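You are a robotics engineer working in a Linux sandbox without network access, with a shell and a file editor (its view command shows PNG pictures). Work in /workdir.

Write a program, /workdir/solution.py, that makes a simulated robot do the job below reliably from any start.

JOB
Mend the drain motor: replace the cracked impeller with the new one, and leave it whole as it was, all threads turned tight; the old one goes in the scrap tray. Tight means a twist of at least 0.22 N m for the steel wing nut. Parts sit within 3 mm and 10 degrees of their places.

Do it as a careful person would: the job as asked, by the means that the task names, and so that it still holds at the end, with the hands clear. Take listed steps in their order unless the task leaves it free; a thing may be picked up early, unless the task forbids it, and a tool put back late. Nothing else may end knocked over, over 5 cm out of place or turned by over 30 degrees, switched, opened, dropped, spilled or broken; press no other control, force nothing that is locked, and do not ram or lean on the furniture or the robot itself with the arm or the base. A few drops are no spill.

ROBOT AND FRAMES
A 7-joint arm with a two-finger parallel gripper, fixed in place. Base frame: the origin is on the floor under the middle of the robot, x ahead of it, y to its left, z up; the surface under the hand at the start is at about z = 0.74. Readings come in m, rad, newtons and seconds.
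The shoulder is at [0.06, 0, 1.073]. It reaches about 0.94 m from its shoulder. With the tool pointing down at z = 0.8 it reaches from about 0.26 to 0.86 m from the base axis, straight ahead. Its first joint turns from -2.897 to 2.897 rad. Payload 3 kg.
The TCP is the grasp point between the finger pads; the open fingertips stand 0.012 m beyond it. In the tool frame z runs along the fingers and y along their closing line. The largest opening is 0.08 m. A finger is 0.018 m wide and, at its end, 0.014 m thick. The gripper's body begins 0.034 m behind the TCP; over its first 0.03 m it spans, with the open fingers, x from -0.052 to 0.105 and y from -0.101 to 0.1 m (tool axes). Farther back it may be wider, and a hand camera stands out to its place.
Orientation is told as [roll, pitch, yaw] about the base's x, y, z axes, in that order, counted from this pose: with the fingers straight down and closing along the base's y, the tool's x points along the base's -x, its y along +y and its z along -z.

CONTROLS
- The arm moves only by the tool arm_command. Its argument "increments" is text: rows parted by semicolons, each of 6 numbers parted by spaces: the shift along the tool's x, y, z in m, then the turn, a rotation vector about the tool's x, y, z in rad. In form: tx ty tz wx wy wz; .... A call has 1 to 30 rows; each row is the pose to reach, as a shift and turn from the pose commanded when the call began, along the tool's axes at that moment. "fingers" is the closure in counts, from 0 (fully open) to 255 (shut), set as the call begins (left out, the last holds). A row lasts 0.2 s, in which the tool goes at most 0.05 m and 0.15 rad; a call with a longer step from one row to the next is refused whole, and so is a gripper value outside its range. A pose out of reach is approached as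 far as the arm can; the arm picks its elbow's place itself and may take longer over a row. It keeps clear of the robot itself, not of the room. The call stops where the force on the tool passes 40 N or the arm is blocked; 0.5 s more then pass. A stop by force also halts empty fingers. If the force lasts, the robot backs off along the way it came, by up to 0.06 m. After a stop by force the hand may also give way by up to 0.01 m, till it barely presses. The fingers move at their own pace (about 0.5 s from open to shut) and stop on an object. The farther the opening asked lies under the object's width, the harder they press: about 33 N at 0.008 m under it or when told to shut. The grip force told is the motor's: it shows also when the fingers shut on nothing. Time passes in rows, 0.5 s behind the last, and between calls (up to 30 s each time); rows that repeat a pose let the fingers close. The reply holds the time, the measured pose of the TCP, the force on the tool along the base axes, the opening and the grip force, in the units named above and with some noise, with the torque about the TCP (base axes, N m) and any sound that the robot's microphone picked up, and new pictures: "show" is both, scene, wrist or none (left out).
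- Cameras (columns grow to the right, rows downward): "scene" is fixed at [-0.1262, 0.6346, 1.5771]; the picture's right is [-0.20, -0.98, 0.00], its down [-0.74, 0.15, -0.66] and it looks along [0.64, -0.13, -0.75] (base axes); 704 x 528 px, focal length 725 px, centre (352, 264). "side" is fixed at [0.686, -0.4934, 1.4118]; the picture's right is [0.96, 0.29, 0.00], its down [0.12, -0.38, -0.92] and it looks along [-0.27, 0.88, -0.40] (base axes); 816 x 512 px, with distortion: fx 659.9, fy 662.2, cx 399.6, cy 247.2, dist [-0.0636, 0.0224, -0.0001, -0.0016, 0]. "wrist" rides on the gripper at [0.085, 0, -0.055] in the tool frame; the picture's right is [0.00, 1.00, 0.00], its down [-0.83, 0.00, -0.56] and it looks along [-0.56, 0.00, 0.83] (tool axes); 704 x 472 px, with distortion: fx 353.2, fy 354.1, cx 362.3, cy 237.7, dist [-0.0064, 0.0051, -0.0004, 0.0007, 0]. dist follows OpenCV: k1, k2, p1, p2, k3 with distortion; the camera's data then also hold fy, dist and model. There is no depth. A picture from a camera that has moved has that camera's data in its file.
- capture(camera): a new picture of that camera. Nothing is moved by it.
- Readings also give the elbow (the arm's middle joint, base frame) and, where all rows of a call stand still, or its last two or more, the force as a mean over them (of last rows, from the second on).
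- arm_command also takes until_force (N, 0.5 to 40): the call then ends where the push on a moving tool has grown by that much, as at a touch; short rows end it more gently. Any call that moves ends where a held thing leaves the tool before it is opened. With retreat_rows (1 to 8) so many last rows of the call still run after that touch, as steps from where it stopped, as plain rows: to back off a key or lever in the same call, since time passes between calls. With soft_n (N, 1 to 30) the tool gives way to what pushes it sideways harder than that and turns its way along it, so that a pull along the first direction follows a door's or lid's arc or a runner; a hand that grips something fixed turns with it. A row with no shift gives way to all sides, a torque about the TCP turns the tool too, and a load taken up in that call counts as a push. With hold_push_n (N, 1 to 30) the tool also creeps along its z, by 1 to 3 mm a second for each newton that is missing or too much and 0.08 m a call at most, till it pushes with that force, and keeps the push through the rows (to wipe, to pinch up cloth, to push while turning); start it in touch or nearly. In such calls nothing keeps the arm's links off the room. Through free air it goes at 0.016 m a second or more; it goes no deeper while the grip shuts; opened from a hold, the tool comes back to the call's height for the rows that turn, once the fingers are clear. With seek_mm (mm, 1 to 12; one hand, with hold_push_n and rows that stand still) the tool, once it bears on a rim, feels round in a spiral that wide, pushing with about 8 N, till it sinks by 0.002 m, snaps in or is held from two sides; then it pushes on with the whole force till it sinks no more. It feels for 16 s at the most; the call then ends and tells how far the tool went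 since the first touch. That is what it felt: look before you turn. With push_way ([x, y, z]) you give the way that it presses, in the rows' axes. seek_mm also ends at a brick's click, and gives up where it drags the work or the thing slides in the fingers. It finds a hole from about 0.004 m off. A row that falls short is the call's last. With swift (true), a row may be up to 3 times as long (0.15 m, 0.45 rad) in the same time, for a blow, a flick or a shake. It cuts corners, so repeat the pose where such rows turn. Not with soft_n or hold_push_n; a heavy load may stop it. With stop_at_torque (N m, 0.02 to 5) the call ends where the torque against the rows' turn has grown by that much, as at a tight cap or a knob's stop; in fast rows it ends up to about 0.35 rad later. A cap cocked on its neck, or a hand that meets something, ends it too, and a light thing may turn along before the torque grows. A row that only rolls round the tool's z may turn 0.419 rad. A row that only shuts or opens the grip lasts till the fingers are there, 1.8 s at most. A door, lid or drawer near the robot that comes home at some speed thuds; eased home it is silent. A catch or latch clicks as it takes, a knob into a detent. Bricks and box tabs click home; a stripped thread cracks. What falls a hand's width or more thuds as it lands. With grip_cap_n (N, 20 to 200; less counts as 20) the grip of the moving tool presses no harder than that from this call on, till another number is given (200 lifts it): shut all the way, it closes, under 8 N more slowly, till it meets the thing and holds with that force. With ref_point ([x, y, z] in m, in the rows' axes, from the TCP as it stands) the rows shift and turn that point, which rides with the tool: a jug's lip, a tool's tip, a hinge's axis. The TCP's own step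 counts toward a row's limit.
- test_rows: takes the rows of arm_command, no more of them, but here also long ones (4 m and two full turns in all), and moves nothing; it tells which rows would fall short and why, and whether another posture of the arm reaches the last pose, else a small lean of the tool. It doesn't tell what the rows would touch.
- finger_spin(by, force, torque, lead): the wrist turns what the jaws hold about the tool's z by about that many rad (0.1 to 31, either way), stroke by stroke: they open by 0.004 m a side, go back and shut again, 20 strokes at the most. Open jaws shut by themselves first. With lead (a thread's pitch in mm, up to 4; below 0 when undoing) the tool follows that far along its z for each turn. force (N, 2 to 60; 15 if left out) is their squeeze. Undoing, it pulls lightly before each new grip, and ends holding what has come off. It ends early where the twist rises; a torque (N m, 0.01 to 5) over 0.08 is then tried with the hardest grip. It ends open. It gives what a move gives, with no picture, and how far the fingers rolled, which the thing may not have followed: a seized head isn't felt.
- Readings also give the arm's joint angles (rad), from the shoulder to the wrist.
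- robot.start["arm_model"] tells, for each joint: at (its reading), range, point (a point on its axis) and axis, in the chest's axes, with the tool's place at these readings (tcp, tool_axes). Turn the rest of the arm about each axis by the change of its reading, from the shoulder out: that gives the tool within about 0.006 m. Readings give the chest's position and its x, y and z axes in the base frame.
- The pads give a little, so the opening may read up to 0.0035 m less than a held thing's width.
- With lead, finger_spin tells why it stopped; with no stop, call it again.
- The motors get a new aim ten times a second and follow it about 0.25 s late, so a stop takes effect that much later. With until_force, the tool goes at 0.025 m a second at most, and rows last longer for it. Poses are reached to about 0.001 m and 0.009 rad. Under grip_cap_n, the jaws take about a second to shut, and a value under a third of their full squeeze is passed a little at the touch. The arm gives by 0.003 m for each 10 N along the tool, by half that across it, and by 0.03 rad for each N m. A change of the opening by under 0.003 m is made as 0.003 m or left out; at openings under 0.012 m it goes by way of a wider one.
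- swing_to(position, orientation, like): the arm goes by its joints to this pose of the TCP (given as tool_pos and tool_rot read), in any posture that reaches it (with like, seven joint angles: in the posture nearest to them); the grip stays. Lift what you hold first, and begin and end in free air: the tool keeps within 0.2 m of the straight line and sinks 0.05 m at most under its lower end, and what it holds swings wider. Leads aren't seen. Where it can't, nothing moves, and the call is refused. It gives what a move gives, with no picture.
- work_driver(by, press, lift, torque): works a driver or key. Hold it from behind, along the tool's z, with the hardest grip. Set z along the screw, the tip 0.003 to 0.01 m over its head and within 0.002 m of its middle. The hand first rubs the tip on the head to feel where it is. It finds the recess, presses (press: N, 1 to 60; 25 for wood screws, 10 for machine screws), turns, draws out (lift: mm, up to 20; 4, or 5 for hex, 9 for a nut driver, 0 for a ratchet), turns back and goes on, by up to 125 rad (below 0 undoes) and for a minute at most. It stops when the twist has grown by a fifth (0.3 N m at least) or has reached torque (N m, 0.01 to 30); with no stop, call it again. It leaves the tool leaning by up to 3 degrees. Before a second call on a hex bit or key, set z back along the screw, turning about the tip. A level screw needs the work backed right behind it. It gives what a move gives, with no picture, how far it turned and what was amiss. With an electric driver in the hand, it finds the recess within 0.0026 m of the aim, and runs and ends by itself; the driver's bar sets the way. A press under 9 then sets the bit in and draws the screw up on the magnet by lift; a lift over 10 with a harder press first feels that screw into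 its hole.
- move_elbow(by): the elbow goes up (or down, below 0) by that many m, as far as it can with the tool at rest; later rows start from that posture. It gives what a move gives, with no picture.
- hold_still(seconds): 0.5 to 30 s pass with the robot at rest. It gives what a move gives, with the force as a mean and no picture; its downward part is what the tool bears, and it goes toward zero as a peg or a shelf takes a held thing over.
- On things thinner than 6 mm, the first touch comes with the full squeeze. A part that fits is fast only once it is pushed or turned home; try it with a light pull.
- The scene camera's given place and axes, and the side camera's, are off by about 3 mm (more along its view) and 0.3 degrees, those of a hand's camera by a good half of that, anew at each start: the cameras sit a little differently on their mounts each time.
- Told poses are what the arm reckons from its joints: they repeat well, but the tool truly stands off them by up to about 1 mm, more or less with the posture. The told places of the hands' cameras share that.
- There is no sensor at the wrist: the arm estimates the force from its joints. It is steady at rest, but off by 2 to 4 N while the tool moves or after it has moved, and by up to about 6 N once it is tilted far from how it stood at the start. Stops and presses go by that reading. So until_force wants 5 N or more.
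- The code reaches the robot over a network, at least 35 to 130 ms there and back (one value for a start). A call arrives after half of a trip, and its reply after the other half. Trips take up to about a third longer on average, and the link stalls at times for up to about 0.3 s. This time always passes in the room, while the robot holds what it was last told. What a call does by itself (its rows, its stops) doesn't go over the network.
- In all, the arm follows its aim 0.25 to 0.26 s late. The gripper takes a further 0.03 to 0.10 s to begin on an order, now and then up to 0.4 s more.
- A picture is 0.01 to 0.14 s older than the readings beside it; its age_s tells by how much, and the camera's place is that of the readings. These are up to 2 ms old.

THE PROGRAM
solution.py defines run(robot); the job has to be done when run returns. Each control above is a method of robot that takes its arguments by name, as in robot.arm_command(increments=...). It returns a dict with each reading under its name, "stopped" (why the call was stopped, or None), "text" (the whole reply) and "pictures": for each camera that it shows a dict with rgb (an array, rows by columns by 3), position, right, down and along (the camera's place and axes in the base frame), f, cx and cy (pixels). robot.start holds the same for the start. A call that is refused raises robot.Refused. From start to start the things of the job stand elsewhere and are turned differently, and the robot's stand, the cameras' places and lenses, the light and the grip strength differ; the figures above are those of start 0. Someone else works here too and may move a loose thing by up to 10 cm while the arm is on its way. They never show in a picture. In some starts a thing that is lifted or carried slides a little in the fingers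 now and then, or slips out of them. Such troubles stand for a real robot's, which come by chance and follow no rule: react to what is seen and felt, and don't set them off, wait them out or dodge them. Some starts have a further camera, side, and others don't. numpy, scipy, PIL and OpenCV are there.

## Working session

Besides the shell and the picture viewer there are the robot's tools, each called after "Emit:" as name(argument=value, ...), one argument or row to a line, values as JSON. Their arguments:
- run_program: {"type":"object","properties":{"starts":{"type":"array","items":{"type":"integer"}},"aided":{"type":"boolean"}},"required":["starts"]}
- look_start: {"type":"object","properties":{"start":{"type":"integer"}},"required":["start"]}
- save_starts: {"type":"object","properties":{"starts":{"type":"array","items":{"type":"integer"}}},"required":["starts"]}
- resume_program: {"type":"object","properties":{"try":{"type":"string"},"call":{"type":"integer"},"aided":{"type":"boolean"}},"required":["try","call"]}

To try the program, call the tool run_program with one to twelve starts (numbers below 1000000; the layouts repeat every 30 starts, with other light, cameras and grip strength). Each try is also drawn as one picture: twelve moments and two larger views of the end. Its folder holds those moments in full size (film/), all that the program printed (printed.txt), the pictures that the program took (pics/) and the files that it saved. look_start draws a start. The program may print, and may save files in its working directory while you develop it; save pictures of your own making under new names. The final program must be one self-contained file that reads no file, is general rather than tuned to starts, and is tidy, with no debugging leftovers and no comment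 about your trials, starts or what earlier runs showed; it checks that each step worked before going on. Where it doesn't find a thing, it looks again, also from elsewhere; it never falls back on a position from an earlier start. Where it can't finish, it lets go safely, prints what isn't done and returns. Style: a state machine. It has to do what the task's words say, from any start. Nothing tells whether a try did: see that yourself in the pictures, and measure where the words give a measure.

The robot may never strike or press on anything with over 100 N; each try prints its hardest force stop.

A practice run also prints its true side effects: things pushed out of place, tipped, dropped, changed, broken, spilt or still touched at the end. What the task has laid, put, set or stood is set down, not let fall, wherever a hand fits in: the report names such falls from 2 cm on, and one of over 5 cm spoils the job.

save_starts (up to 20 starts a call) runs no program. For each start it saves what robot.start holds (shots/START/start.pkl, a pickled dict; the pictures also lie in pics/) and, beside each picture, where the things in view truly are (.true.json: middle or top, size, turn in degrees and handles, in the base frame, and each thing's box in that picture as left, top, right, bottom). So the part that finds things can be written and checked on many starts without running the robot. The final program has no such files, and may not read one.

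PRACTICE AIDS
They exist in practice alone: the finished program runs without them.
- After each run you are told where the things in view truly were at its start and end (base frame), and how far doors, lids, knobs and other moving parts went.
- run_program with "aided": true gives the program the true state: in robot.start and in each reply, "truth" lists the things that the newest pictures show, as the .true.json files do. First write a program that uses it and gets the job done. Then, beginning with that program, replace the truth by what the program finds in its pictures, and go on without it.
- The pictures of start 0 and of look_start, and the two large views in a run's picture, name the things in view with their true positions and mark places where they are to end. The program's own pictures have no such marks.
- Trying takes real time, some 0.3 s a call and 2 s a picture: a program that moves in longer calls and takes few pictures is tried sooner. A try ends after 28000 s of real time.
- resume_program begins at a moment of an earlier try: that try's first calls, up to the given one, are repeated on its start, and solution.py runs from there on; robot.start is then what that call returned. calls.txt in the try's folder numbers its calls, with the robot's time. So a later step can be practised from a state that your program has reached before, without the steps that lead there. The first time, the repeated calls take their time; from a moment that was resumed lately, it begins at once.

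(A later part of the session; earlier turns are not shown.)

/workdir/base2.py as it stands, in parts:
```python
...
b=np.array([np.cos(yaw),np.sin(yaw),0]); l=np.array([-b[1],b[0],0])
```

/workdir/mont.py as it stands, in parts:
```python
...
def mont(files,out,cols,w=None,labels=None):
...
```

View /workdir/v/a.png

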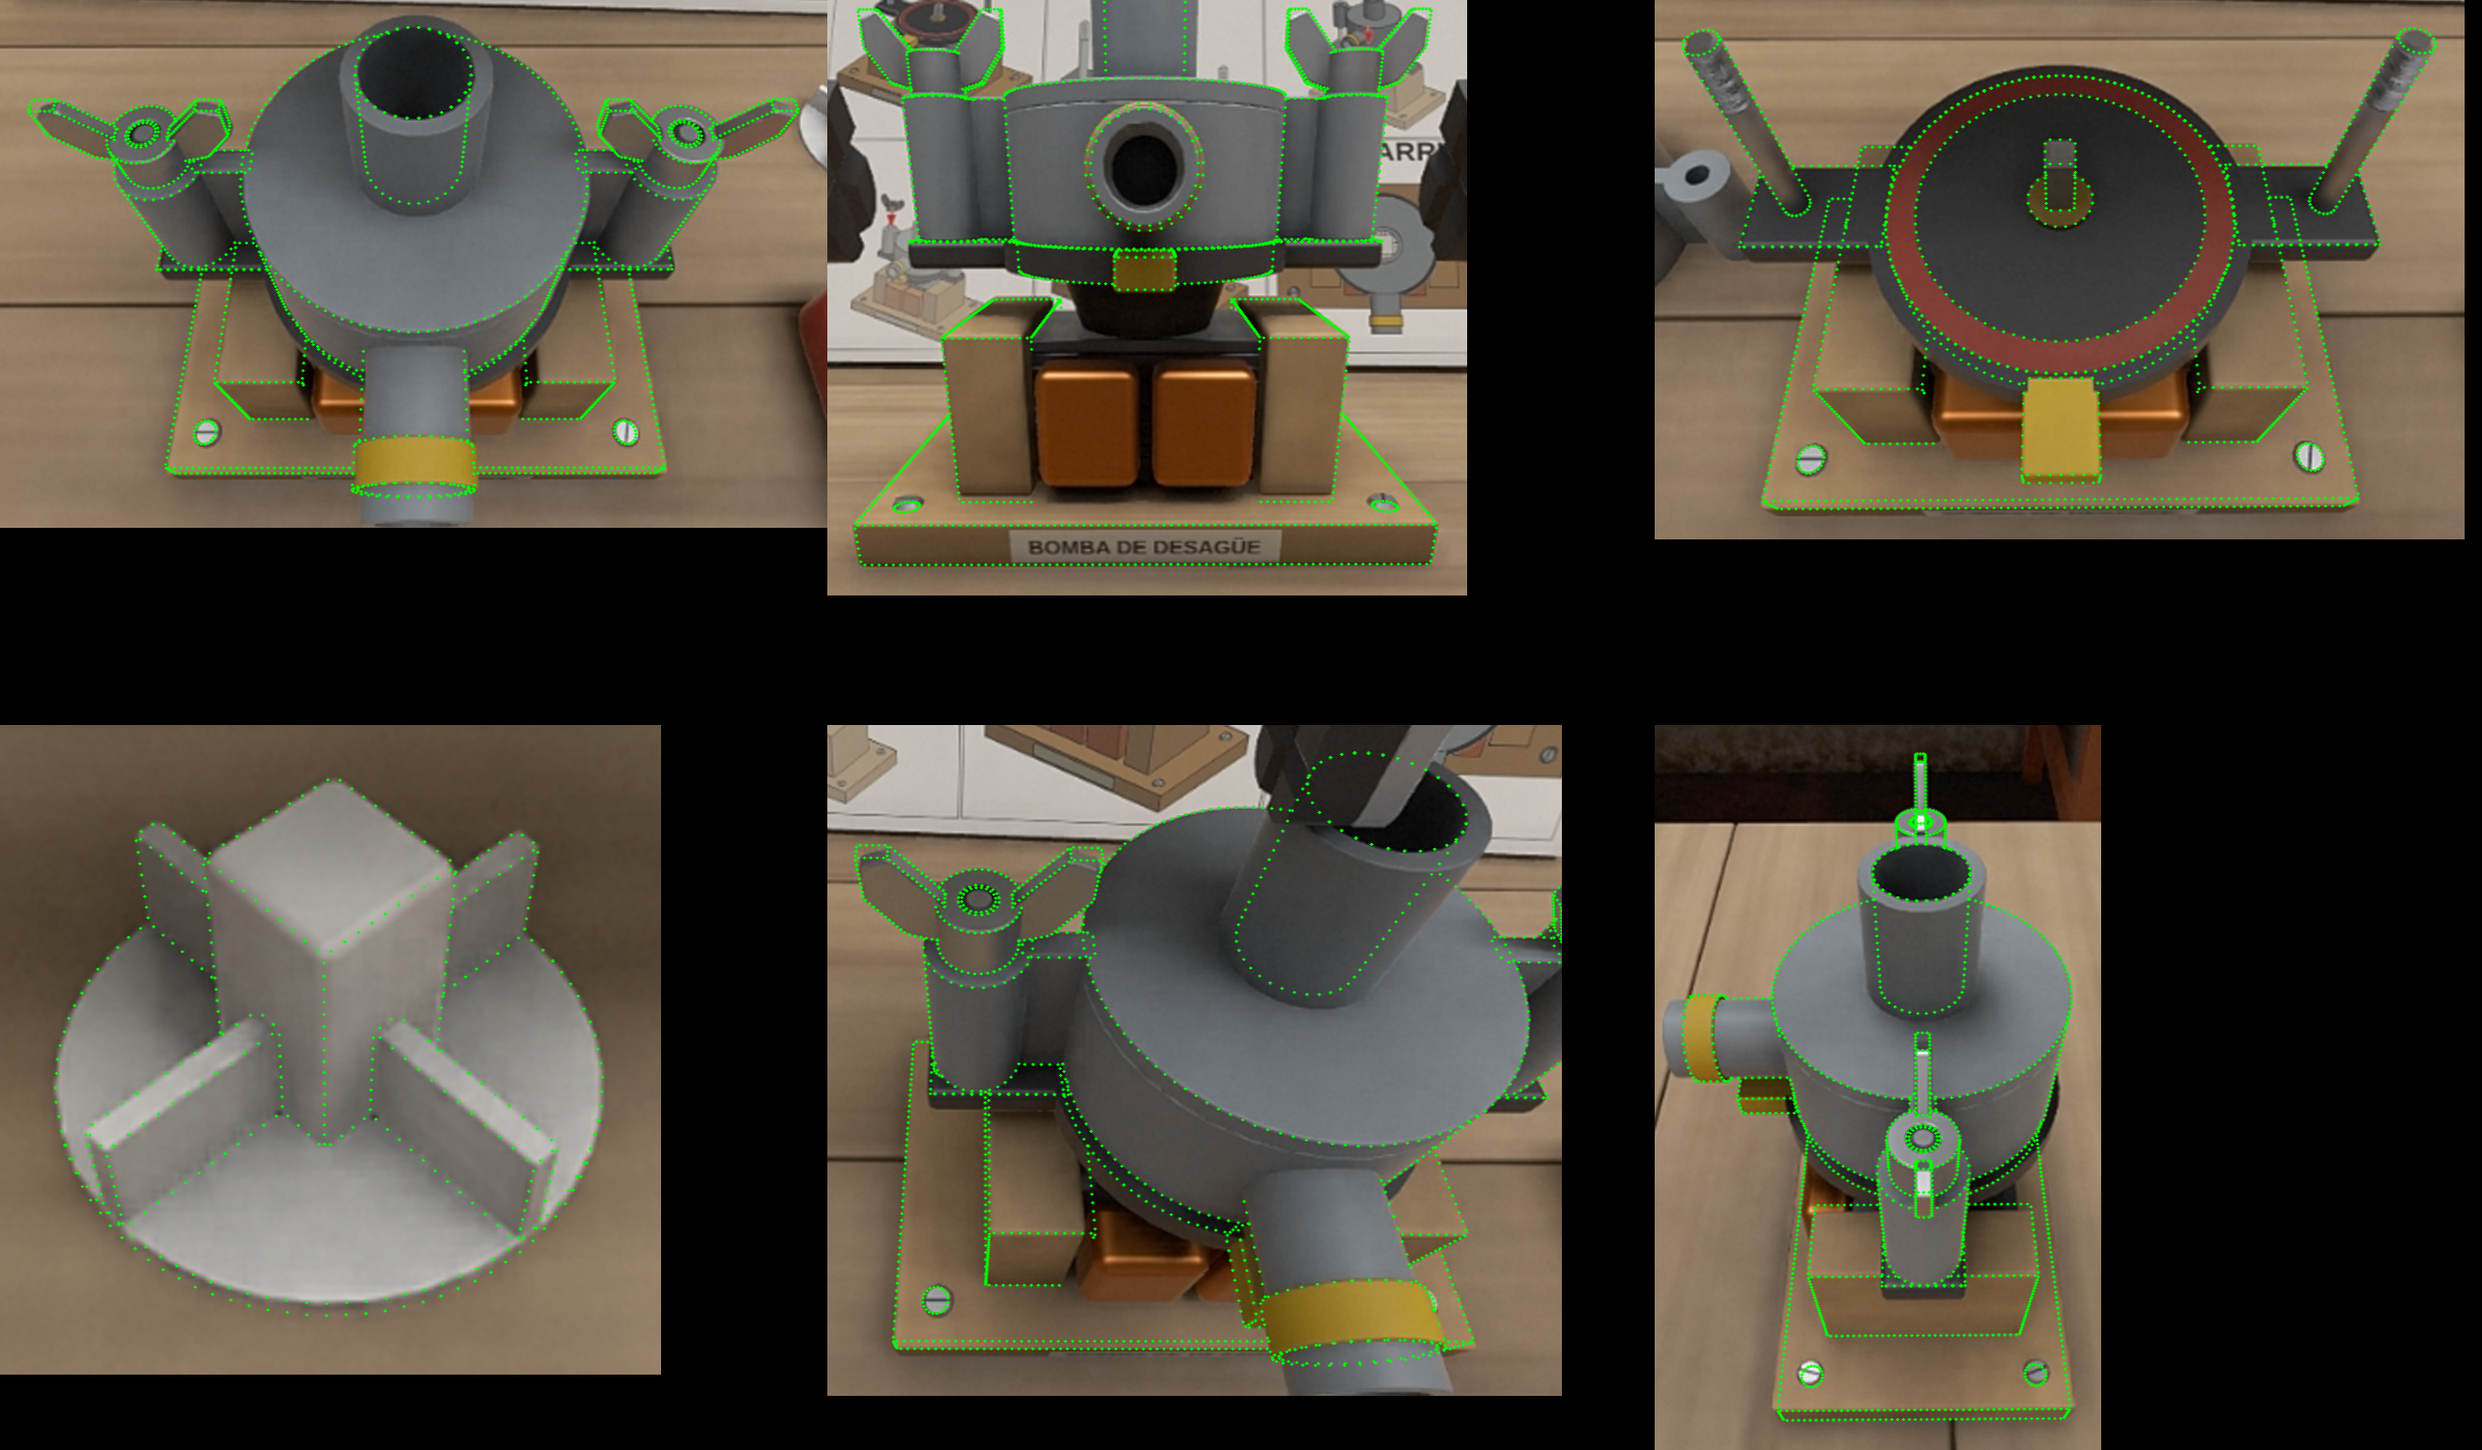

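```bash
cd /workdir && ls && ls src runs && cat src/*.py
```

```text
D.json
ba.py
base.py
base2.py
cam.py
dims.py
e1.py
e2.py
e3.py
e4.py
e5.py
e6.py
e7.py
e8.py
e9.py
lay.py
mont.py
ov.py
pics
runs
shots
solution.py
src
start0
summ.py
v
x.npy
runs:
003_start1
004_start1
005_start1
006_start1
007_start1
008_start1
009_start1
010_start1
011_start1
012_start0

src:
a_head.py
b_geom.py
d_view.py
"""Mends the drain motor: swaps its cracked impeller for the new one.

The parts are found by matching edge models of them against camera pictures.
A state machine takes the pump apart, changes the impeller and builds the pump
up again; each state checks its result by sight or by feel.
"""
import cv2
import numpy as np
from scipy.spatial.transform import Rotation

MM = 0.001
UP = np.array([0.0, 0.0, 1.0])


# ---------------------------------------------------------------- geometry

def pose(position=(0.0, 0.0, 0.0), yaw=0.0, rotvec=None):
    """A 4 x 4 pose from a position and either a yaw or a rotation vector."""
    matrix = np.eye(4)
    matrix[:3, :3] = Rotation.from_rotvec(yaw * UP if rotvec is None else rotvec).as_matrix()
    matrix[:3, 3] = position
    return matrix


def apply(matrix, points):
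    return np.asarray(points) @ matrix[:3, :3].T + matrix[:3, 3]


def shifted(matrix, shift):
    return pose(shift) @ matrix


def yaw_of(matrix):
    return np.arctan2(matrix[1, 0], matrix[0, 0])


def wrap(angle, period=2 * np.pi):
    return (angle + period / 2) % period - period / 2


def unit(vectors):
    return vectors / np.maximum(np.linalg.norm(vectors, axis=-1, keepdims=True), 1e-12)


class Prism:
    """A convex outline drawn out along one axis; lengths are given in mm."""

    def __init__(self, outline, low, high, axis=2, smooth=False, drawn=True):
        outline = np.asarray(outline, float) * MM
        order = np.roll([0, 1, 2], axis + 1)
        count = len(outline)
        bottom = np.c_[outline, np.full(count, low * MM)]
        top = np.c_[outline, np.full(count, high * MM)]
        side = np.roll(outline, -1, axis=0) - outline
        outward = np.c_[unit(np.c_[side[:, 1], -side[:, 0]]), np.zeros(count)]
        caps = np.tile(UP, (count, 1))
        self.corners = np.r_[bottom, top][:, order]
        self.normals = np.r_[outward, [UP, -UP]][:, order]
        self.offsets = np.r_[np.sum(outward * bottom, axis=1), high * MM, -low * MM]
        self.starts = np.r_[top, bottom, bottom][:, order]
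        self.ends = np.r_[np.roll(top, -1, axis=0), np.roll(bottom, -1, axis=0), top][:, order]
        self.faces = np.stack([np.r_[outward, outward, outward][:, order],
                               np.r_[caps, -caps, np.roll(outward, 1, axis=0)][:, order]])
        self.sharp = np.r_[np.ones(2 * count, bool), np.full(count, not smooth)]
        self.flat = high == low
        self.drawn = drawn

    def blocks(self, eye, points):
        """Which of the points this prism hides from the eye."""
        rays = points - eye
        rate = rays @ self.normals.T
        room = self.offsets - 0.25 * MM - self.normals @ eye
        cut = room / np.where(np.abs(rate) < 1e-12, 1e-12, rate)
        enter = np.where(rate < 0, cut, 0.0).max(axis=1)
        leave = np.where(rate < 0, 1.0, cut).min(axis=1)
        return enter < np.minimum(leave, 1.0)

    def distance(self, points):
        """A lower bound of the points' distance from the prism, below 0 inside it."""
        return (points @ self.normals.T - self.offsets).max(axis=-1)


def box(x, y, z, **options):
    return Prism([(x[0], y[0]), (x[1], y[0]), (x[1], y[1]), (x[0], y[1])], *z, **options)


def rod(radius, low, high, at=(0, 0), axis=2, **options):
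    angles = np.linspace(0, 2 * np.pi, 32 if radius > 8 else 20, endpoint=False)
    return Prism(at + radius * np.c_[np.cos(angles), np.sin(angles)], low, high, axis, True, **options)


def disc(radius, height, at=(0, 0), axis=2):
    return rod(radius, height, height, at, axis)


class Shape:
    """A rigid part made of prisms, with sample points along its edges."""

    def __init__(self, prisms, spacing):
        self.prisms = prisms
        self.solids = [prism for prism in prisms if not prism.flat]
        columns = []
        for prism in (prism for prism in prisms if prism.drawn):
            edges = np.arange(len(prism.starts) // (3 if prism.flat else 1))
            along = prism.ends - prism.starts
            lengths = np.linalg.norm(along[edges], axis=1)
            counts = np.maximum(1, np.round(lengths / (spacing * MM))).astype(int)
            index = np.repeat(edges, counts)
            share = np.concatenate([(np.arange(n) + 0.5) / n for n in counts])
            columns.append((prism.starts[index] + share[:, None] * along[index], unit(along[index]),
                            prism.faces[0, index], prism.faces[1, index], prism.sharp[index]))
        self.points, self.tangents, self.left, self.right, self.sharp = map(np.concatenate, zip(*columns))

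    def hides(self, placed, eye, points):
        back = np.linalg.inv(placed)
        eye, points = apply(back, eye), apply(back, points)
        return np.any([solid.blocks(eye, points) for solid in self.solids], axis=0)

    def distance(self, placed, points):
        points = apply(np.linalg.inv(placed), points)
        return np.min([solid.distance(points) for solid in self.solids], axis=0)

    def seen_edges(self, placed, eye, blockers=()):
        """Indices of the edge samples that show from the eye."""
        towards = apply(np.linalg.inv(placed), eye) - self.points
        left = np.sum(towards * self.left, axis=1) > 0
        right = np.sum(towards * self.right, axis=1) > 0
        index = np.flatnonzero(np.where(self.sharp, left | right, left != right))
        for shape, where in [(self, placed), *blockers]:
            index = index[~shape.hides(where, eye, apply(placed, self.points[index]))]
        return index


# ------------------------------------------------------------------ vision

class View:
    """One picture, freed of distortion, with its camera and its edges."""

    BINS = 12
    EDGE = 0.02

    def __init__(self, picture, mount=None, blockers=()):
        self.focal = np.array([picture["f"], picture.get("fy", picture["f"])])
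        self.centre = np.array([picture["cx"], picture["cy"]]) - 0.5
        lens = np.array([[self.focal[0], 0, self.centre[0]], [0, self.focal[1], self.centre[1]], [0, 0, 1]])
        rgb = np.asarray(picture["rgb"], np.float32)
        self.size = np.array(rgb.shape[1::-1])
        maps = cv2.initUndistortRectifyMap(lens, np.array(picture.get("dist", np.zeros(5)), float),
                                           None, lens, rgb.shape[1::-1], cv2.CV_32FC1)
        rgb = cv2.remap(rgb, *maps, cv2.INTER_CUBIC, borderMode=cv2.BORDER_REPLICATE)
        self.rgb = cv2.GaussianBlur(np.clip(rgb, 0, 255), (0, 0), 0.8)
        self.told = pose(picture["position"])
        self.told[:3, :3] = np.array([picture["right"], picture["down"], picture["along"]]).T
        self.camera = self.told if mount is None else self.told @ mount
        self.blockers = list(blockers)
        tone = np.log(self.rgb + 30)
        self.dx = cv2.Sobel(tone, cv2.CV_32F, 1, 0, scale=1 / 8)
        self.dy = cv2.Sobel(tone, cv2.CV_32F, 0, 1, scale=1 / 8)
        self._responses = {}

    @property
    def eye(self):
        return self.camera[:3, 3]

    def project(self, points, camera=None):
        camera = self.camera if camera is None else camera
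        local = (points - camera[:3, 3]) @ camera[:3, :3]
        return self.centre + self.focal * local[..., :2] / np.maximum(local[..., 2:], 1e-3)

    def on_level(self, pixels, height):
        """Where the pixels' rays meet a level plane."""
        flat = (np.asarray(pixels, float) - self.centre) / self.focal
        rays = np.concatenate([flat, np.ones_like(flat[..., :1])], axis=-1) @ self.camera[:3, :3].T
        return self.eye + rays * (height - self.eye[2]) / np.minimum(rays[..., 2:], -1e-6)

    def inside(self, pixels, border=3):
        return np.all((pixels >= border) & (pixels < self.size - 1 - border), axis=-1)

    def shows(self, points):
        """Which points lie in the picture and are not hidden by the hand."""
        seen = self.inside(self.project(points))
        for shape, where in self.blockers:
            seen &= ~shape.hides(where, self.eye, points)
        return seen

    def colours(self, pixels):
        column, row = np.moveaxis(np.clip(np.round(pixels), 0, self.size - 1).astype(int), -1, 0)
        return self.rgb[row, column]

    def outline(self, shape, placed, blockers=()):
        """The part's visible edge samples: model points, pixels and edge normals."""
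        index = shape.seen_edges(placed, self.eye, [*self.blockers, *blockers])
        points, tangents = shape.points[index], shape.tangents[index]
        pixels = self.project(apply(placed, points))
        along = unit(self.project(apply(placed, points + 0.1 * MM * tangents)) - pixels)
        keep = self.inside(pixels)
        return points[keep], pixels[keep], np.c_[-along[:, 1], along[:, 0]][keep]

    def nearest_edges(self, pixels, normals, reach):
        """Offsets along the normals to the likeliest edges, and the trust in each."""
        steps = np.arange(-reach - 1, reach + 1.01, 0.5)
        grid = (pixels[:, None] + steps[:, None] * normals[:, None]).astype(np.float32)
        dx, dy = (cv2.remap(image, grid, None, cv2.INTER_LINEAR) for image in (self.dx, self.dy))
        nx, ny = normals[:, :1, None], normals[:, 1:, None]
        across = np.sqrt(np.mean((dx * nx + dy * ny) ** 2, axis=2))
        along = np.sqrt(np.mean((dx * ny - dy * nx) ** 2, axis=2))
        before, middle, after = across[:, :-2], across[:, 1:-1], across[:, 2:]
        peak = (middle >= before) & (middle > after) & (middle > 1.5 * along[:, 1:-1])
        strength = peak * middle / (middle + self.EDGE)
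        best = np.argmax(strength * np.exp(-0.5 * (steps[1:-1] / reach) ** 2), axis=1)
        at = np.arange(len(pixels)), best
        bend = np.minimum(before[at] - 2 * middle[at] + after[at], -1e-9)
        return steps[1:-1][best] + 0.25 * np.clip((before[at] - after[at]) / bend, -1, 1), strength[at]
```

```bash
cd /workdir && cat base2.py dims.py ba.py ov.py lay.py cam.py mont.py; cat D.json
```

```text
import numpy as np, cv2, pickle
from scipy.spatial.transform import Rotation as Rot
R0=np.diag([-1.,1.,-1.]); Z=np.array([0,0,1.])
np.set_printoptions(precision=4,suppress=True,linewidth=200)
def rot_of(rpy): return Rot.from_euler('xyz',rpy).as_matrix()@R0
def down(yaw,pitch=0.0): return Rot.from_euler('z',yaw).as_matrix()@Rot.from_euler('y',pitch).as_matrix()@R0
def brief(r):
    keep=[l for l in r['text'].split('\n') if not l.startswith(('chest','elbow','joint','stops so'))]
    return ';'.join(keep).replace('tool_','').replace('wrist_','').replace('finger_','f').replace(', ',',').replace("the commanded pose now lies on the row's line,as far along as the tool got",'').replace('the force on the tool changed by as much as was asked','touch')
class Arm:
    def __init__(s,robot):
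        s.r=robot; s.note(robot.start); s.sync()
    def sync(s): s.cp=s.p.copy(); s.cR=s.R.copy()
    def note(s,r,tag=None):
        s.last=r; s.p=np.array(r['tool_pos']); s.R=rot_of(r['tool_rot']); s.q=np.array(r['joint angles'])
        if tag or r['stopped']: print('--',tag,'|',brief(r))
        return r
    @property
    def yaw(s): return np.arctan2(-s.cR[1,0],-s.cR[0,0])
    def cmd(s,rows,tag=None,**k):
        r=s.note(s.r.arm_command(increments='; '.join(' '.join('%.5f'%v for v in r) for r in rows),**k),tag)
        if r['stopped'] and 'limit' in r['stopped']: raise RuntimeError('hit')
        if r['stopped'] or 'hold_push_n' in k or 'soft_n' in k: s.sync()
        else:
            s.cp=s.cp+s.cR@rows[-1][:3]; s.cR=s.cR@Rot.from_rotvec(rows[-1][3:]).as_matrix()
        return r
    def go(s,p,R=None,step=0.04,turn=0.14,rest=0,tag=None,**k):
        R=s.cR if R is None else R
        while True:
            d=s.cR.T@(np.array(p)-s.cp); w=Rot.from_matrix(s.cR.T@R).as_rotvec()
            n=int(max(1,np.ceil(np.linalg.norm(d)/step),np.ceil(np.linalg.norm(w)/turn)))
            rows=[np.r_[d,w]*(i+1)/n for i in range(n)]+[np.r_[d,w]]*rest
            if len(rows)<=30: return s.cmd(rows,tag,**k)
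            r=s.cmd(rows[:25],tag,**k)
            if r['stopped']: return r
    def travel(s,p,yaw,**k):
        az=lambda v: np.arctan2(v[1],v[0]-0.06)
        daz=az(p)-az(s.cp)
        d=(yaw-s.yaw+np.pi)%(2*np.pi)-np.pi
        d=min((d-2*np.pi,d,d+2*np.pi),key=lambda x:abs(s.q[6]+daz-x+0.785))
        p0=s.cp.copy(); y0=s.yaw; n=int(abs(d)/2.5)+1
        for i in range(n): r=s.go(p0+(np.array(p)-p0)*(i+1)/n,down(y0+d*(i+1)/n),**k)
        return r
    def elbow(s,tag=None):
        s.note(s.r.move_elbow(by=0.3),tag); print('   elbow',s.last['elbow'])
    def fine(s,p,R=None,tag=None,n=1,**k):
        R=s.cR if R is None else R
        r=s.go(p,R,rest=1,**k)
        for i in range(n):
            if tag: print('   err',tag,(s.p-p)*1000,Rot.from_matrix(s.R@R.T).as_rotvec())
            s.sync(); r=s.go(p,R,rest=1)
        if tag: print('   err',tag,(s.p-p)*1000,Rot.from_matrix(s.R@R.T).as_rotvec())
        return r
    def roll(s,ang,dz=0,tag=None,step=0.4,rest=0,**k):
        n=int(np.ceil(abs(ang)/step))
        return s.cmd([np.array([0,0,dz,0,0,ang])*(i+1)/n for i in range(n)]+[np.array([0,0,dz,0,0,ang])]*rest,tag,**k)
    def grip(s,w,tag=None,**k):
        return s.cmd([np.zeros(6)],tag,fingers=int(round(255*(1-w/0.08))),**k)
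    def snap(s,name,cam='wrist'):
        r=s.r.capture(camera=cam); pic=r['pictures'][cam]
        pickle.dump(dict(pic=pic,p=s.p,R=s.R,width=s.last['width'],truth=r.get('truth')),open(name+'.pkl','wb'))
        return r
def truth(r,name): return [t for t in r['truth'] if t['name']==name]
def show(r,name='steel wing nut'):
    print('   truth',name,[(t['centre'],t['yaw'],t['tilt']) for t in truth(r,name)])
C=np.array([0.2616,0.4808,0]); yaw=np.pi/4
b=np.array([np.cos(yaw),np.sin(yaw),0]); l=np.array([-b[1],b[0],0])
exec(open('src/a_head.py').read()); exec(open('src/b_geom.py').read())
D=dict(bx=50,by=75,bz=12,scx=38,scy=63,scr=4.5,kx=28,ky0=33,ky1=55,kz=58,pr=41,pz0=76,pz=84,ax=10,ay=68,az0=78,sr=3,sy=58,sz=132.7,
 g0=29,g1=35,gz=84.2,br=6,bz2=85,sh=3,shz=104,tx0=-53,tx1=-39,ty=6,tz0=76,tz1=84,
 cr=38,cz=38,ir=14,ih=10,iz=70,er=9,ez=38,eh=3.6,web=3,orad=11,oz=20,ox=-70,yr=12.2,yx0=-64,yx1=-56,oh=7.5,
 nr=7,nz=11,nh=3.3,wt=1.5,w0=5,w1y=11,w1z=2,w2y=19,w2z=15,w3y=18,w3z=21,w4y=13,w4z=21,w5y=6,w5z=11,
 dr=26,dz=2,hs=7.5,hz=28,vt=1.25,vz=13,vr=26)
def stand(d):
    g=type('o',(),d)
    P=[box((-g.bx,g.bx),(-g.by,g.by),(0,g.bz))]
    P+=[disc(g.scr,g.bz+0.5,(sx*g.scx,sy*g.scy)) for sx in(-1,1) for sy in(-1,1)]
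    P+=[box((-g.kx,g.kx),(g.ky0,g.ky1),(g.bz,g.kz)),box((-g.kx,g.kx),(-g.ky1,-g.ky0),(g.bz,g.kz))]
    P+=[box((-36,30),(-33,33),(12,58),drawn=False)]
    P+=[rod(g.pr,g.pz0,g.pz),box((-g.ax,g.ax),(38,g.ay),(g.az0,g.pz)),box((-g.ax,g.ax),(-g.ay,-38),(g.az0,g.pz))]
    P+=[rod(g.sr,g.pz,g.sz,(0,s*g.sy)) for s in(-1,1)]
    P+=[disc(g.g0,g.gz),disc(g.g1,g.gz),disc(g.br,g.bz2),box((-g.sh,g.sh),(-g.sh,g.sh),(g.bz2,g.shz)),box((g.tx0,g.tx1),(-g.ty,g.ty),(g.tz0,g.tz1))]
    return P
def cover(d):
    g=type('o',(),d)
    P=[rod(g.cr,0,g.cz),rod(g.ir,g.cz,g.iz),disc(g.ih,g.iz)]
    for s in(-1,1): P+=[rod(g.er,0,g.ez,(0,s*58)),disc(g.eh,g.ez,(0,s*58)),box((-g.web,g.web),sorted((s*37,s*50)),(0,g.ez))]
    P+=[rod(g.orad,g.ox,-36,(0,g.oz),0),rod(g.yr,g.yx0,g.yx1,(0,g.oz),0)]
    return P
def nut(d):
    g=type('o',(),d)
    w=np.array([(g.w0,g.w1z),(g.w1y,g.w1z+2),(g.w2y,g.w2z),(g.w3y,g.w3z),(g.w4y,g.w4z),(g.w5y,g.w5z)])
    return [rod(g.nr,0,g.nz),disc(g.nh,g.nz),Prism(w,-g.wt,g.wt,0),Prism((w*[-1,1])[::-1],-g.wt,g.wt,0)]
def impeller(d):
    g=type('o',(),d)
    P=[rod(g.dr,0,g.dz),box((-g.hs,g.hs),(-g.hs,g.hs),(g.dz,g.hz))]
    for s in(-1,1):
        r=sorted((s*g.hs,s*g.vr)); P+=[box(r,(-g.vt,g.vt),(g.dz,g.vz)),box((-g.vt,g.vt),r,(g.dz,g.vz))]
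    return P
from ov import *
import sys,json
exec(open('src/d_view.py').read())
D.update(by=82,scx=40,scy=72,scr=4,kx=32,ky0=32,ky1=56,kz=60,pr=42,g0=31,g1=37,br=7,tx0=-56,ty=7,cr=38,cz=40,orad=11.5,ox=-70,ir=13.7,ih=10.5,ay=68)
import os
if os.path.exists('D.json'): D.update(json.load(open('D.json')))
fing=Shape([box((-10,10),(-1,15),(-12,13)),box((-11,11),(0,28),(-40,-6))],5)
def V(f):
    d=cam.load('runs/'+f+'.pkl'); T=pose(d['p']); T[:3,:3]=d['R']; w=d['width']/2
    v=View(d['pic'],None,[(fing,T@pose((0,w,0))),(fing,T@pose((0,-w,0),np.pi))]); v.pic=d['pic']; v.name=f; return v
views=[(V('003_start1/'+n),'full') for n in('over','c0','c1','nutside','front','nut0','nut1')]+[(V('007_start1/bare%d'%k),'bare') for k in range(5)]+[(V('007_start1/nonuts'),'nonuts')]+[(V('003_start1/imp%d'%k),'imp') for k in range(2)]
fixed={'bx_','sy','pz','iz','hz','dr','sz','w3z'}
names=[k for k in D if k not in fixed]
x0=np.r_[np.zeros(6),0.2616,0.4808,np.pi/4,0.460,0.402,np.radians(177),[D[k]*MM for k in names]]
if os.path.exists('x.npy'): x0[:12]=np.load('x.npy')
import copy
def mk(prisms,spacing,ref=None):
    if ref is None: return Shape(prisms,spacing)
    # same sampling as ref
    pts=[]
    for p,q in zip(prisms,ref.prisms):
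        if not p.drawn: continue
        edges=np.arange(len(q.starts)//(3 if q.flat else 1)); L=np.linalg.norm((q.ends-q.starts)[edges],axis=1)
        c=np.maximum(1,np.round(L/(spacing*MM))).astype(int); idx=np.repeat(edges,c); sh=np.concatenate([(np.arange(n)+.5)/n for n in c])
        pts.append(p.starts[idx]+sh[:,None]*(p.ends-p.starts)[idx])
    s=copy.copy(ref); s.points=np.concatenate(pts); return s
def world(x,ref=None):
    d=dict(D); d.update({k:v/MM for k,v in zip(names,x[12:])})
    sh=[mk(f(d),sp,ref and ref[i]) for i,(f,sp) in enumerate([(stand,2),(cover,2),(nut,1),(impeller,1.5)])]
    T=pose((x[6],x[7],0.74),x[8])
    full=[(sh[0],T),(sh[1],T@pose((0,0,0.084))),(sh[2],T@pose((0,0.058,0.122))),(sh[2],T@pose((0,-0.058,0.122)))]
    return sh,dict(full=full,bare=full[:1],nonuts=full[:2],imp=[(sh[3],pose((x[9],x[10],0.74),x[11]))]),pose(x[:3],rotvec=x[3:6]),d
x=x0.copy()
for reach in eval(sys.argv[1]):
    sh,W,M,d=world(x); obs=[]
    for v,kind in views:
        v.camera=v.told@M; items=W[kind]
        for k,(s,T) in enumerate(items):
            idx=s.seen_edges(T,v.eye,v.blockers+[y for j,y in enumerate(items) if j!=k])
            px=v.project(apply(T,s.points[idx])); al=unit(v.project(apply(T,s.points[idx]+1e-4*s.tangents[idx]))-px); keep=v.inside(px)
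            if keep.sum()==0: continue
            idx,px,n=idx[keep],px[keep],np.c_[-al[:,1],al[:,0]][keep]
            off,w=v.nearest_edges(px,n,reach); obs.append((v,kind,k,idx,px+off[:,None]*n,n,w))
    def res(x):
        _,W,M,_=world(x,sh)
        return np.concatenate([np.sum((v.project(apply(W[kind][k][1],W[kind][k][0].points[idx]),v.told@M)-t)*n,1) for v,kind,k,idx,t,n,w in obs])
    r=res(x); J=np.stack([(res(x+1e-6*e)-r)/1e-6 for e in np.eye(len(x))],1); w0=np.concatenate([o[-1] for o in obs])**2
    P=np.r_[np.full(3,1/0.01),np.full(3,1/0.02),np.full(6,1/0.1),np.full(len(names),1/0.001)]**2
    dx=np.zeros(len(x))
    for it in range(8):
        e=r+J@dx; w=w0/(1+(e/(0.3*reach))**2)**2
        dx=-np.linalg.solve(J.T@(J*w[:,None])+np.diag(P),J.T@(w*r)+P*(x-x0))
    x+=dx; print(reach,'med',np.median(np.abs(e[w0>.2])).round(3),(x[:3]/MM).round(2),x[3:6].round(4),x[6:12].round(4))
sh,W,M,d=world(x); print({k:round(float(v),1) for k,v in d.items()}); json.dump(d,open('D.json','w')); np.save('x.npy',x[:12])
def pic(v):
    c=v.told@M; return dict(v.pic,position=c[:3,3],right=c[:3,0],down=c[:3,1],along=c[:3,2])
o=lambda i,s:overlay(pic(views[i][0]),W[views[i][1]],s)
mont([o(1,2),o(4,2),o(7,2),o(14,4),o(5,2)[:,:760],o(3,2)],'v/a.png',3)
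from dims import *
import cam
from mont import mont
def overlay(pic,items,s=3,pad=15,gamma=0.8,rot=True,focus=None):
    im=(255*(pic['rgb'][:,:,::-1]/255.)**gamma).astype(np.uint8)
    im=cv2.resize(im,None,fx=s,fy=s,interpolation=cv2.INTER_CUBIC); U=[]
    for k,(sh,T) in enumerate(items):
        idx=sh.seen_edges(T,pic['position'],[x for j,x in enumerate(items) if j!=k])
        if len(idx)==0: continue
        uv=cam.proj(pic,apply(T,sh.points[idx]))
        if focus is None or k in focus: U.append(uv)
        for u in uv: cv2.circle(im,tuple(np.round((u*s-0.5)*16).astype(int)),16,(0,255,0),-1,cv2.LINE_AA,4)
    U=np.concatenate(U); lo=np.maximum(U.min(0)-pad,0).astype(int)*s; hi=(U.max(0)+pad).astype(int)*s
    im=im[lo[1]:hi[1],lo[0]:hi[0]]
    return cv2.rotate(im,cv2.ROTATE_180) if rot else im
if __name__=='__main__':
    T=pose((0.2616,0.4808,0.74),np.pi/4)
    S=Shape(stand(D),2);Cv=Shape(cover(D),2);N=Shape(nut(D),1)
    full=[(S,T),(Cv,T@pose((0,0,0.084))),(N,T@pose((0,0.058,0.122))),(N,T@pose((0,-0.058,0.122)))]
    L=lambda f:cam.load('runs/'+f+'.pkl')['pic']
    mont([overlay(L('003_start1/c0'),full),overlay(L('003_start1/front'),full),overlay(L('007_start1/bare0'),full[:1]),overlay(L('007_start1/bare3'),full[:1],2)],'v/a.png',2)
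import json,glob,pickle,numpy as np,os
def things(s):
    th={}
    for f in glob.glob(f'shots/{s}/pics/*.true.json'):
        for t in json.load(open(f))['things']:
            c=t.get('centre',t.get('top')); th[(t['name'],tuple(c[:2]))]=dict(t,c=np.array(c))
    return list(th.values())
def pump(s):
    T=things(s); n=[t['c'] for t in T if t['name']=='steel wing nut']
    y=np.radians([t for t in T if t['name']=='impeller cover'][0]['yaw'])+np.pi/2
    return (n[0]+n[1])[:2]/2,y
if __name__=='__main__':
  for s in range(30):
    T=things(s)+(things(s+30) if s<10 else []); C,y=pump(s)
    b=np.array([np.cos(y),np.sin(y)]); l=np.array([-b[1],b[0]])
    f=lambda p:'(%.3f,%.3f)'%((p[:2]-C)@b,(p[:2]-C)@l)
    o={t['name'][:9]:f(t['c'])+' %d'%(t['yaw']-np.degrees(y)) for t in T if t['name'] in('new impeller','scrap tray','drain motor leaflet')}
    print(s,'shoulder',f(np.array([0.06,0])),'r=%.2f'%np.linalg.norm(C-[0.06,0]),o)
import numpy as np, cv2, pickle
def load(f): return pickle.load(open(f,'rb'))
def K(pic): return np.array([[pic['f'],0,pic['cx']],[0,pic.get('fy',pic['f']),pic['cy']],[0,0,1.]]), np.array(pic.get('dist',np.zeros(5)),float)
def proj(pic,P):
    P=np.atleast_2d(P).astype(float); A=np.array([pic['right'],pic['down'],pic['along']])
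    q=(P-pic['position'])@A.T
    k,d=K(pic)
    return cv2.projectPoints(q,np.zeros(3),np.zeros(3),k,d)[0][:,0]
def ray(pic,uv):
    k,d=K(pic); n=cv2.undistortPoints(np.array(uv,float).reshape(-1,1,2),k,d)[:,0]
    A=np.array([pic['right'],pic['down'],pic['along']])
    return np.c_[n,np.ones(len(n))]@A
def onz(pic,uv,z):
    r=ray(pic,uv); return pic['position']+r*((z-pic['position'][2])/r[:,2])[:,None]
def circ(c,r,n=72):
    t=np.linspace(0,2*np.pi,n); return np.array(c)+r*np.c_[np.cos(t),np.sin(t),0*t]
def draw(pic,curves,box=None,s=3,rot=True,gamma=1.0):
    im=pic['rgb'][:,:,::-1]
    im=(255*(im/255.)**gamma).astype(np.uint8)
    im=cv2.resize(im,None,fx=s,fy=s,interpolation=cv2.INTER_CUBIC)
    for c in curves:
        uv=proj(pic,c)
        cv2.polylines(im,[np.round(((uv+0.0)*s-0.5)*16).astype(np.int32)],False,(0,255,0),1,cv2.LINE_AA,4)
    if box: im=im[box[1]*s:box[3]*s,box[0]*s:box[2]*s]
    return cv2.rotate(im,cv2.ROTATE_180) if rot else im
import cv2,sys,numpy as np
def mont(files,out,cols,w=None,labels=None):
    ims=[]
    for i,f in enumerate(files):
        im=cv2.imread(f) if isinstance(f,str) else f.copy()
        if w: im=cv2.resize(im,(w,int(im.shape[0]*w/im.shape[1])),interpolation=cv2.INTER_AREA if w<im.shape[1] else cv2.INTER_CUBIC)
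        if labels: cv2.putText(im,str(labels[i]),(3,16),0,0.55,(0,255,255),2)
        ims.append(im)
    H=max(i.shape[0] for i in ims);W=max(i.shape[1] for i in ims)
    rows=(len(ims)+cols-1)//cols
    o=np.zeros((H*rows,W*cols,3),np.uint8)
    for k,im in enumerate(ims):
        o[k//cols*H:k//cols*H+im.shape[0],k%cols*W:k%cols*W+im.shape[1]]=im
    cv2.imwrite(out,o)
if __name__=='__main__':
    import os
    mont(sys.argv[4:],sys.argv[1],int(sys.argv[2]),int(sys.argv[3]) or None,[os.path.basename(f)[:-4] for f in sys.argv[4:]])
{"bx": 48.00830101736232, "by": 79.92969067270379, "bz": 12.405566247725313, "scx": 37.6191351418964, "scy": 68.87520025345117, "scr": 3.5477010686769606, "kx": 33.460438335980676, "ky0": 30.718494978495023, "ky1": 54.761539109335324, "kz": 60.87274048544548, "pr": 38.20670174670119, "pz0": 75.48937480380127, "pz": 84, "ax": 10.472150560324053, "ay": 68.00719494588223, "az0": 83.77988204333207, "sr": 2.9016676284043634, "sy": 58, "sz": 132.7, "g0": 31.81538223660394, "g1": 38.16720296829594, "gz": 84.16444822429257, "br": 7.162711735781268, "bz2": 85.96360677474425, "sh": 2.993098736066633, "shz": 103.06818497622945, "tx0": -55.882692158844485, "tx1": -38.832559622878804, "ty": 6.916666514207698, "tz0": 76.65682515557089, "tz1": 83.86435419435516, "cr": 39.00734967804986, "cz": 37.64624465996389, "ir": 10.925491543796651, "ih": 10.932129765168096, "iz": 70, "er": 9.934240210965585, "ez": 37.42229188724361, "eh": 3.7552062399099744, "web": 2.973057042479601, "orad": 11.092677851532818, "oz": 18.061850245249694, "ox": -64.01117323360053, "yr": 12.115001195428697, "yx0": -64.13751690873492, "yx1": -56.22209845055819, "oh": 7.5, "nr": 7.373240681089756, "nz": 10.684415837082193, "nh": 3.4604536260963723, "wt": 1.4256474985800534, "w0": 5.683795308747048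, "w1y": 12.54428795690921, "w1z": 1.5330037745735636, "w2y": 18.923196725245976, "w2z": 12.213348818947646, "w3y": 19.05883158340139, "w3z": 21, "w4y": 14.200479377605125, "w4z": 21.0403640420631, "w5y": 5.644514238380908, "w5z": 10.997253418925778, "dr": 26, "dz": 2.2254487175437543, "hs": 7.167028404149012, "hz": 28, "vt": 1.4200103523726684, "vz": 14.180885328607785, "vr": 25.785081523176956}
```

```bash
cd /workdir && python3 -c "
from mont import mont
mont(['shots/%d/pics/000_scene.png'%s for s in (0,1,8,17,20,23,24,28,5)],'v/a.png',3,640,[0,1,8,17,20,23,24,28,5])
mont(['shots/%d/pics/000_wrist.png'%s for s in (0,1,8,17,20,23,24,28,5)],'v/b.png',3,560,[0,1,8,17,20,23,24,28,5])
"; ls shots/0/pics; cat shots/0/pics/000_scene.true.json | head -c 2500; cat e9.py | head -60
```

```text
000_scene.json
000_scene.png
000_scene.true.json
000_side.json
000_side.png
000_side.true.json
000_wrist.json
000_wrist.png
000_wrist.true.json
{"time_s": 0.0, "things": [{"name": "new impeller", "centre": [0.476, 0.635, 0.754], "size": [0.052, 0.052, 0.028], "yaw": 53.0, "tilt": 0, "foot_top_z": [0.74, 0.768], "box": [248, 316, 283, 351]}, {"name": "impeller cover", "centre": [0.356, 0.575, 0.859], "size": [0.134, 0.108, 0.07], "yaw": -45.0, "tilt": 0, "foot_top_z": [0.824, 0.894], "box": [271, 307, 363, 402]}, {"name": "steel wing nut", "centre": [0.327, 0.628, 0.872], "size": [0.038, 0.014, 0.021], "yaw": -45.0, "tilt": 0, "foot_top_z": [0.862, 0.883], "box": [267, 357, 289, 385]}, {"name": "steel wing nut", "centre": [0.409, 0.546, 0.872], "size": [0.038, 0.014, 0.021], "yaw": -45.0, "tilt": 0, "foot_top_z": [0.862, 0.883], "box": [326, 290, 345, 316]}, {"name": "scrap tray", "top": [0.541, 0.474, 0.744], "size": [0.108, 0.078], "yaw": 82.0}]}def run(robot):
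    a=Arm(robot)
    s=robot.start['pictures']['side']
    p=s['position']+0.42*s['along']-0.07*Z
    y=np.arctan2(s['along'][1],s['along'][0])
    a.go([0.5,0.1,1.2])
    for k in range(4):
        a.travel(p,y+k*np.pi/2-0.0,fingers=[0,150,150,150][k]); a.snap('hand%d'%k,'side'); print(a.q)
```

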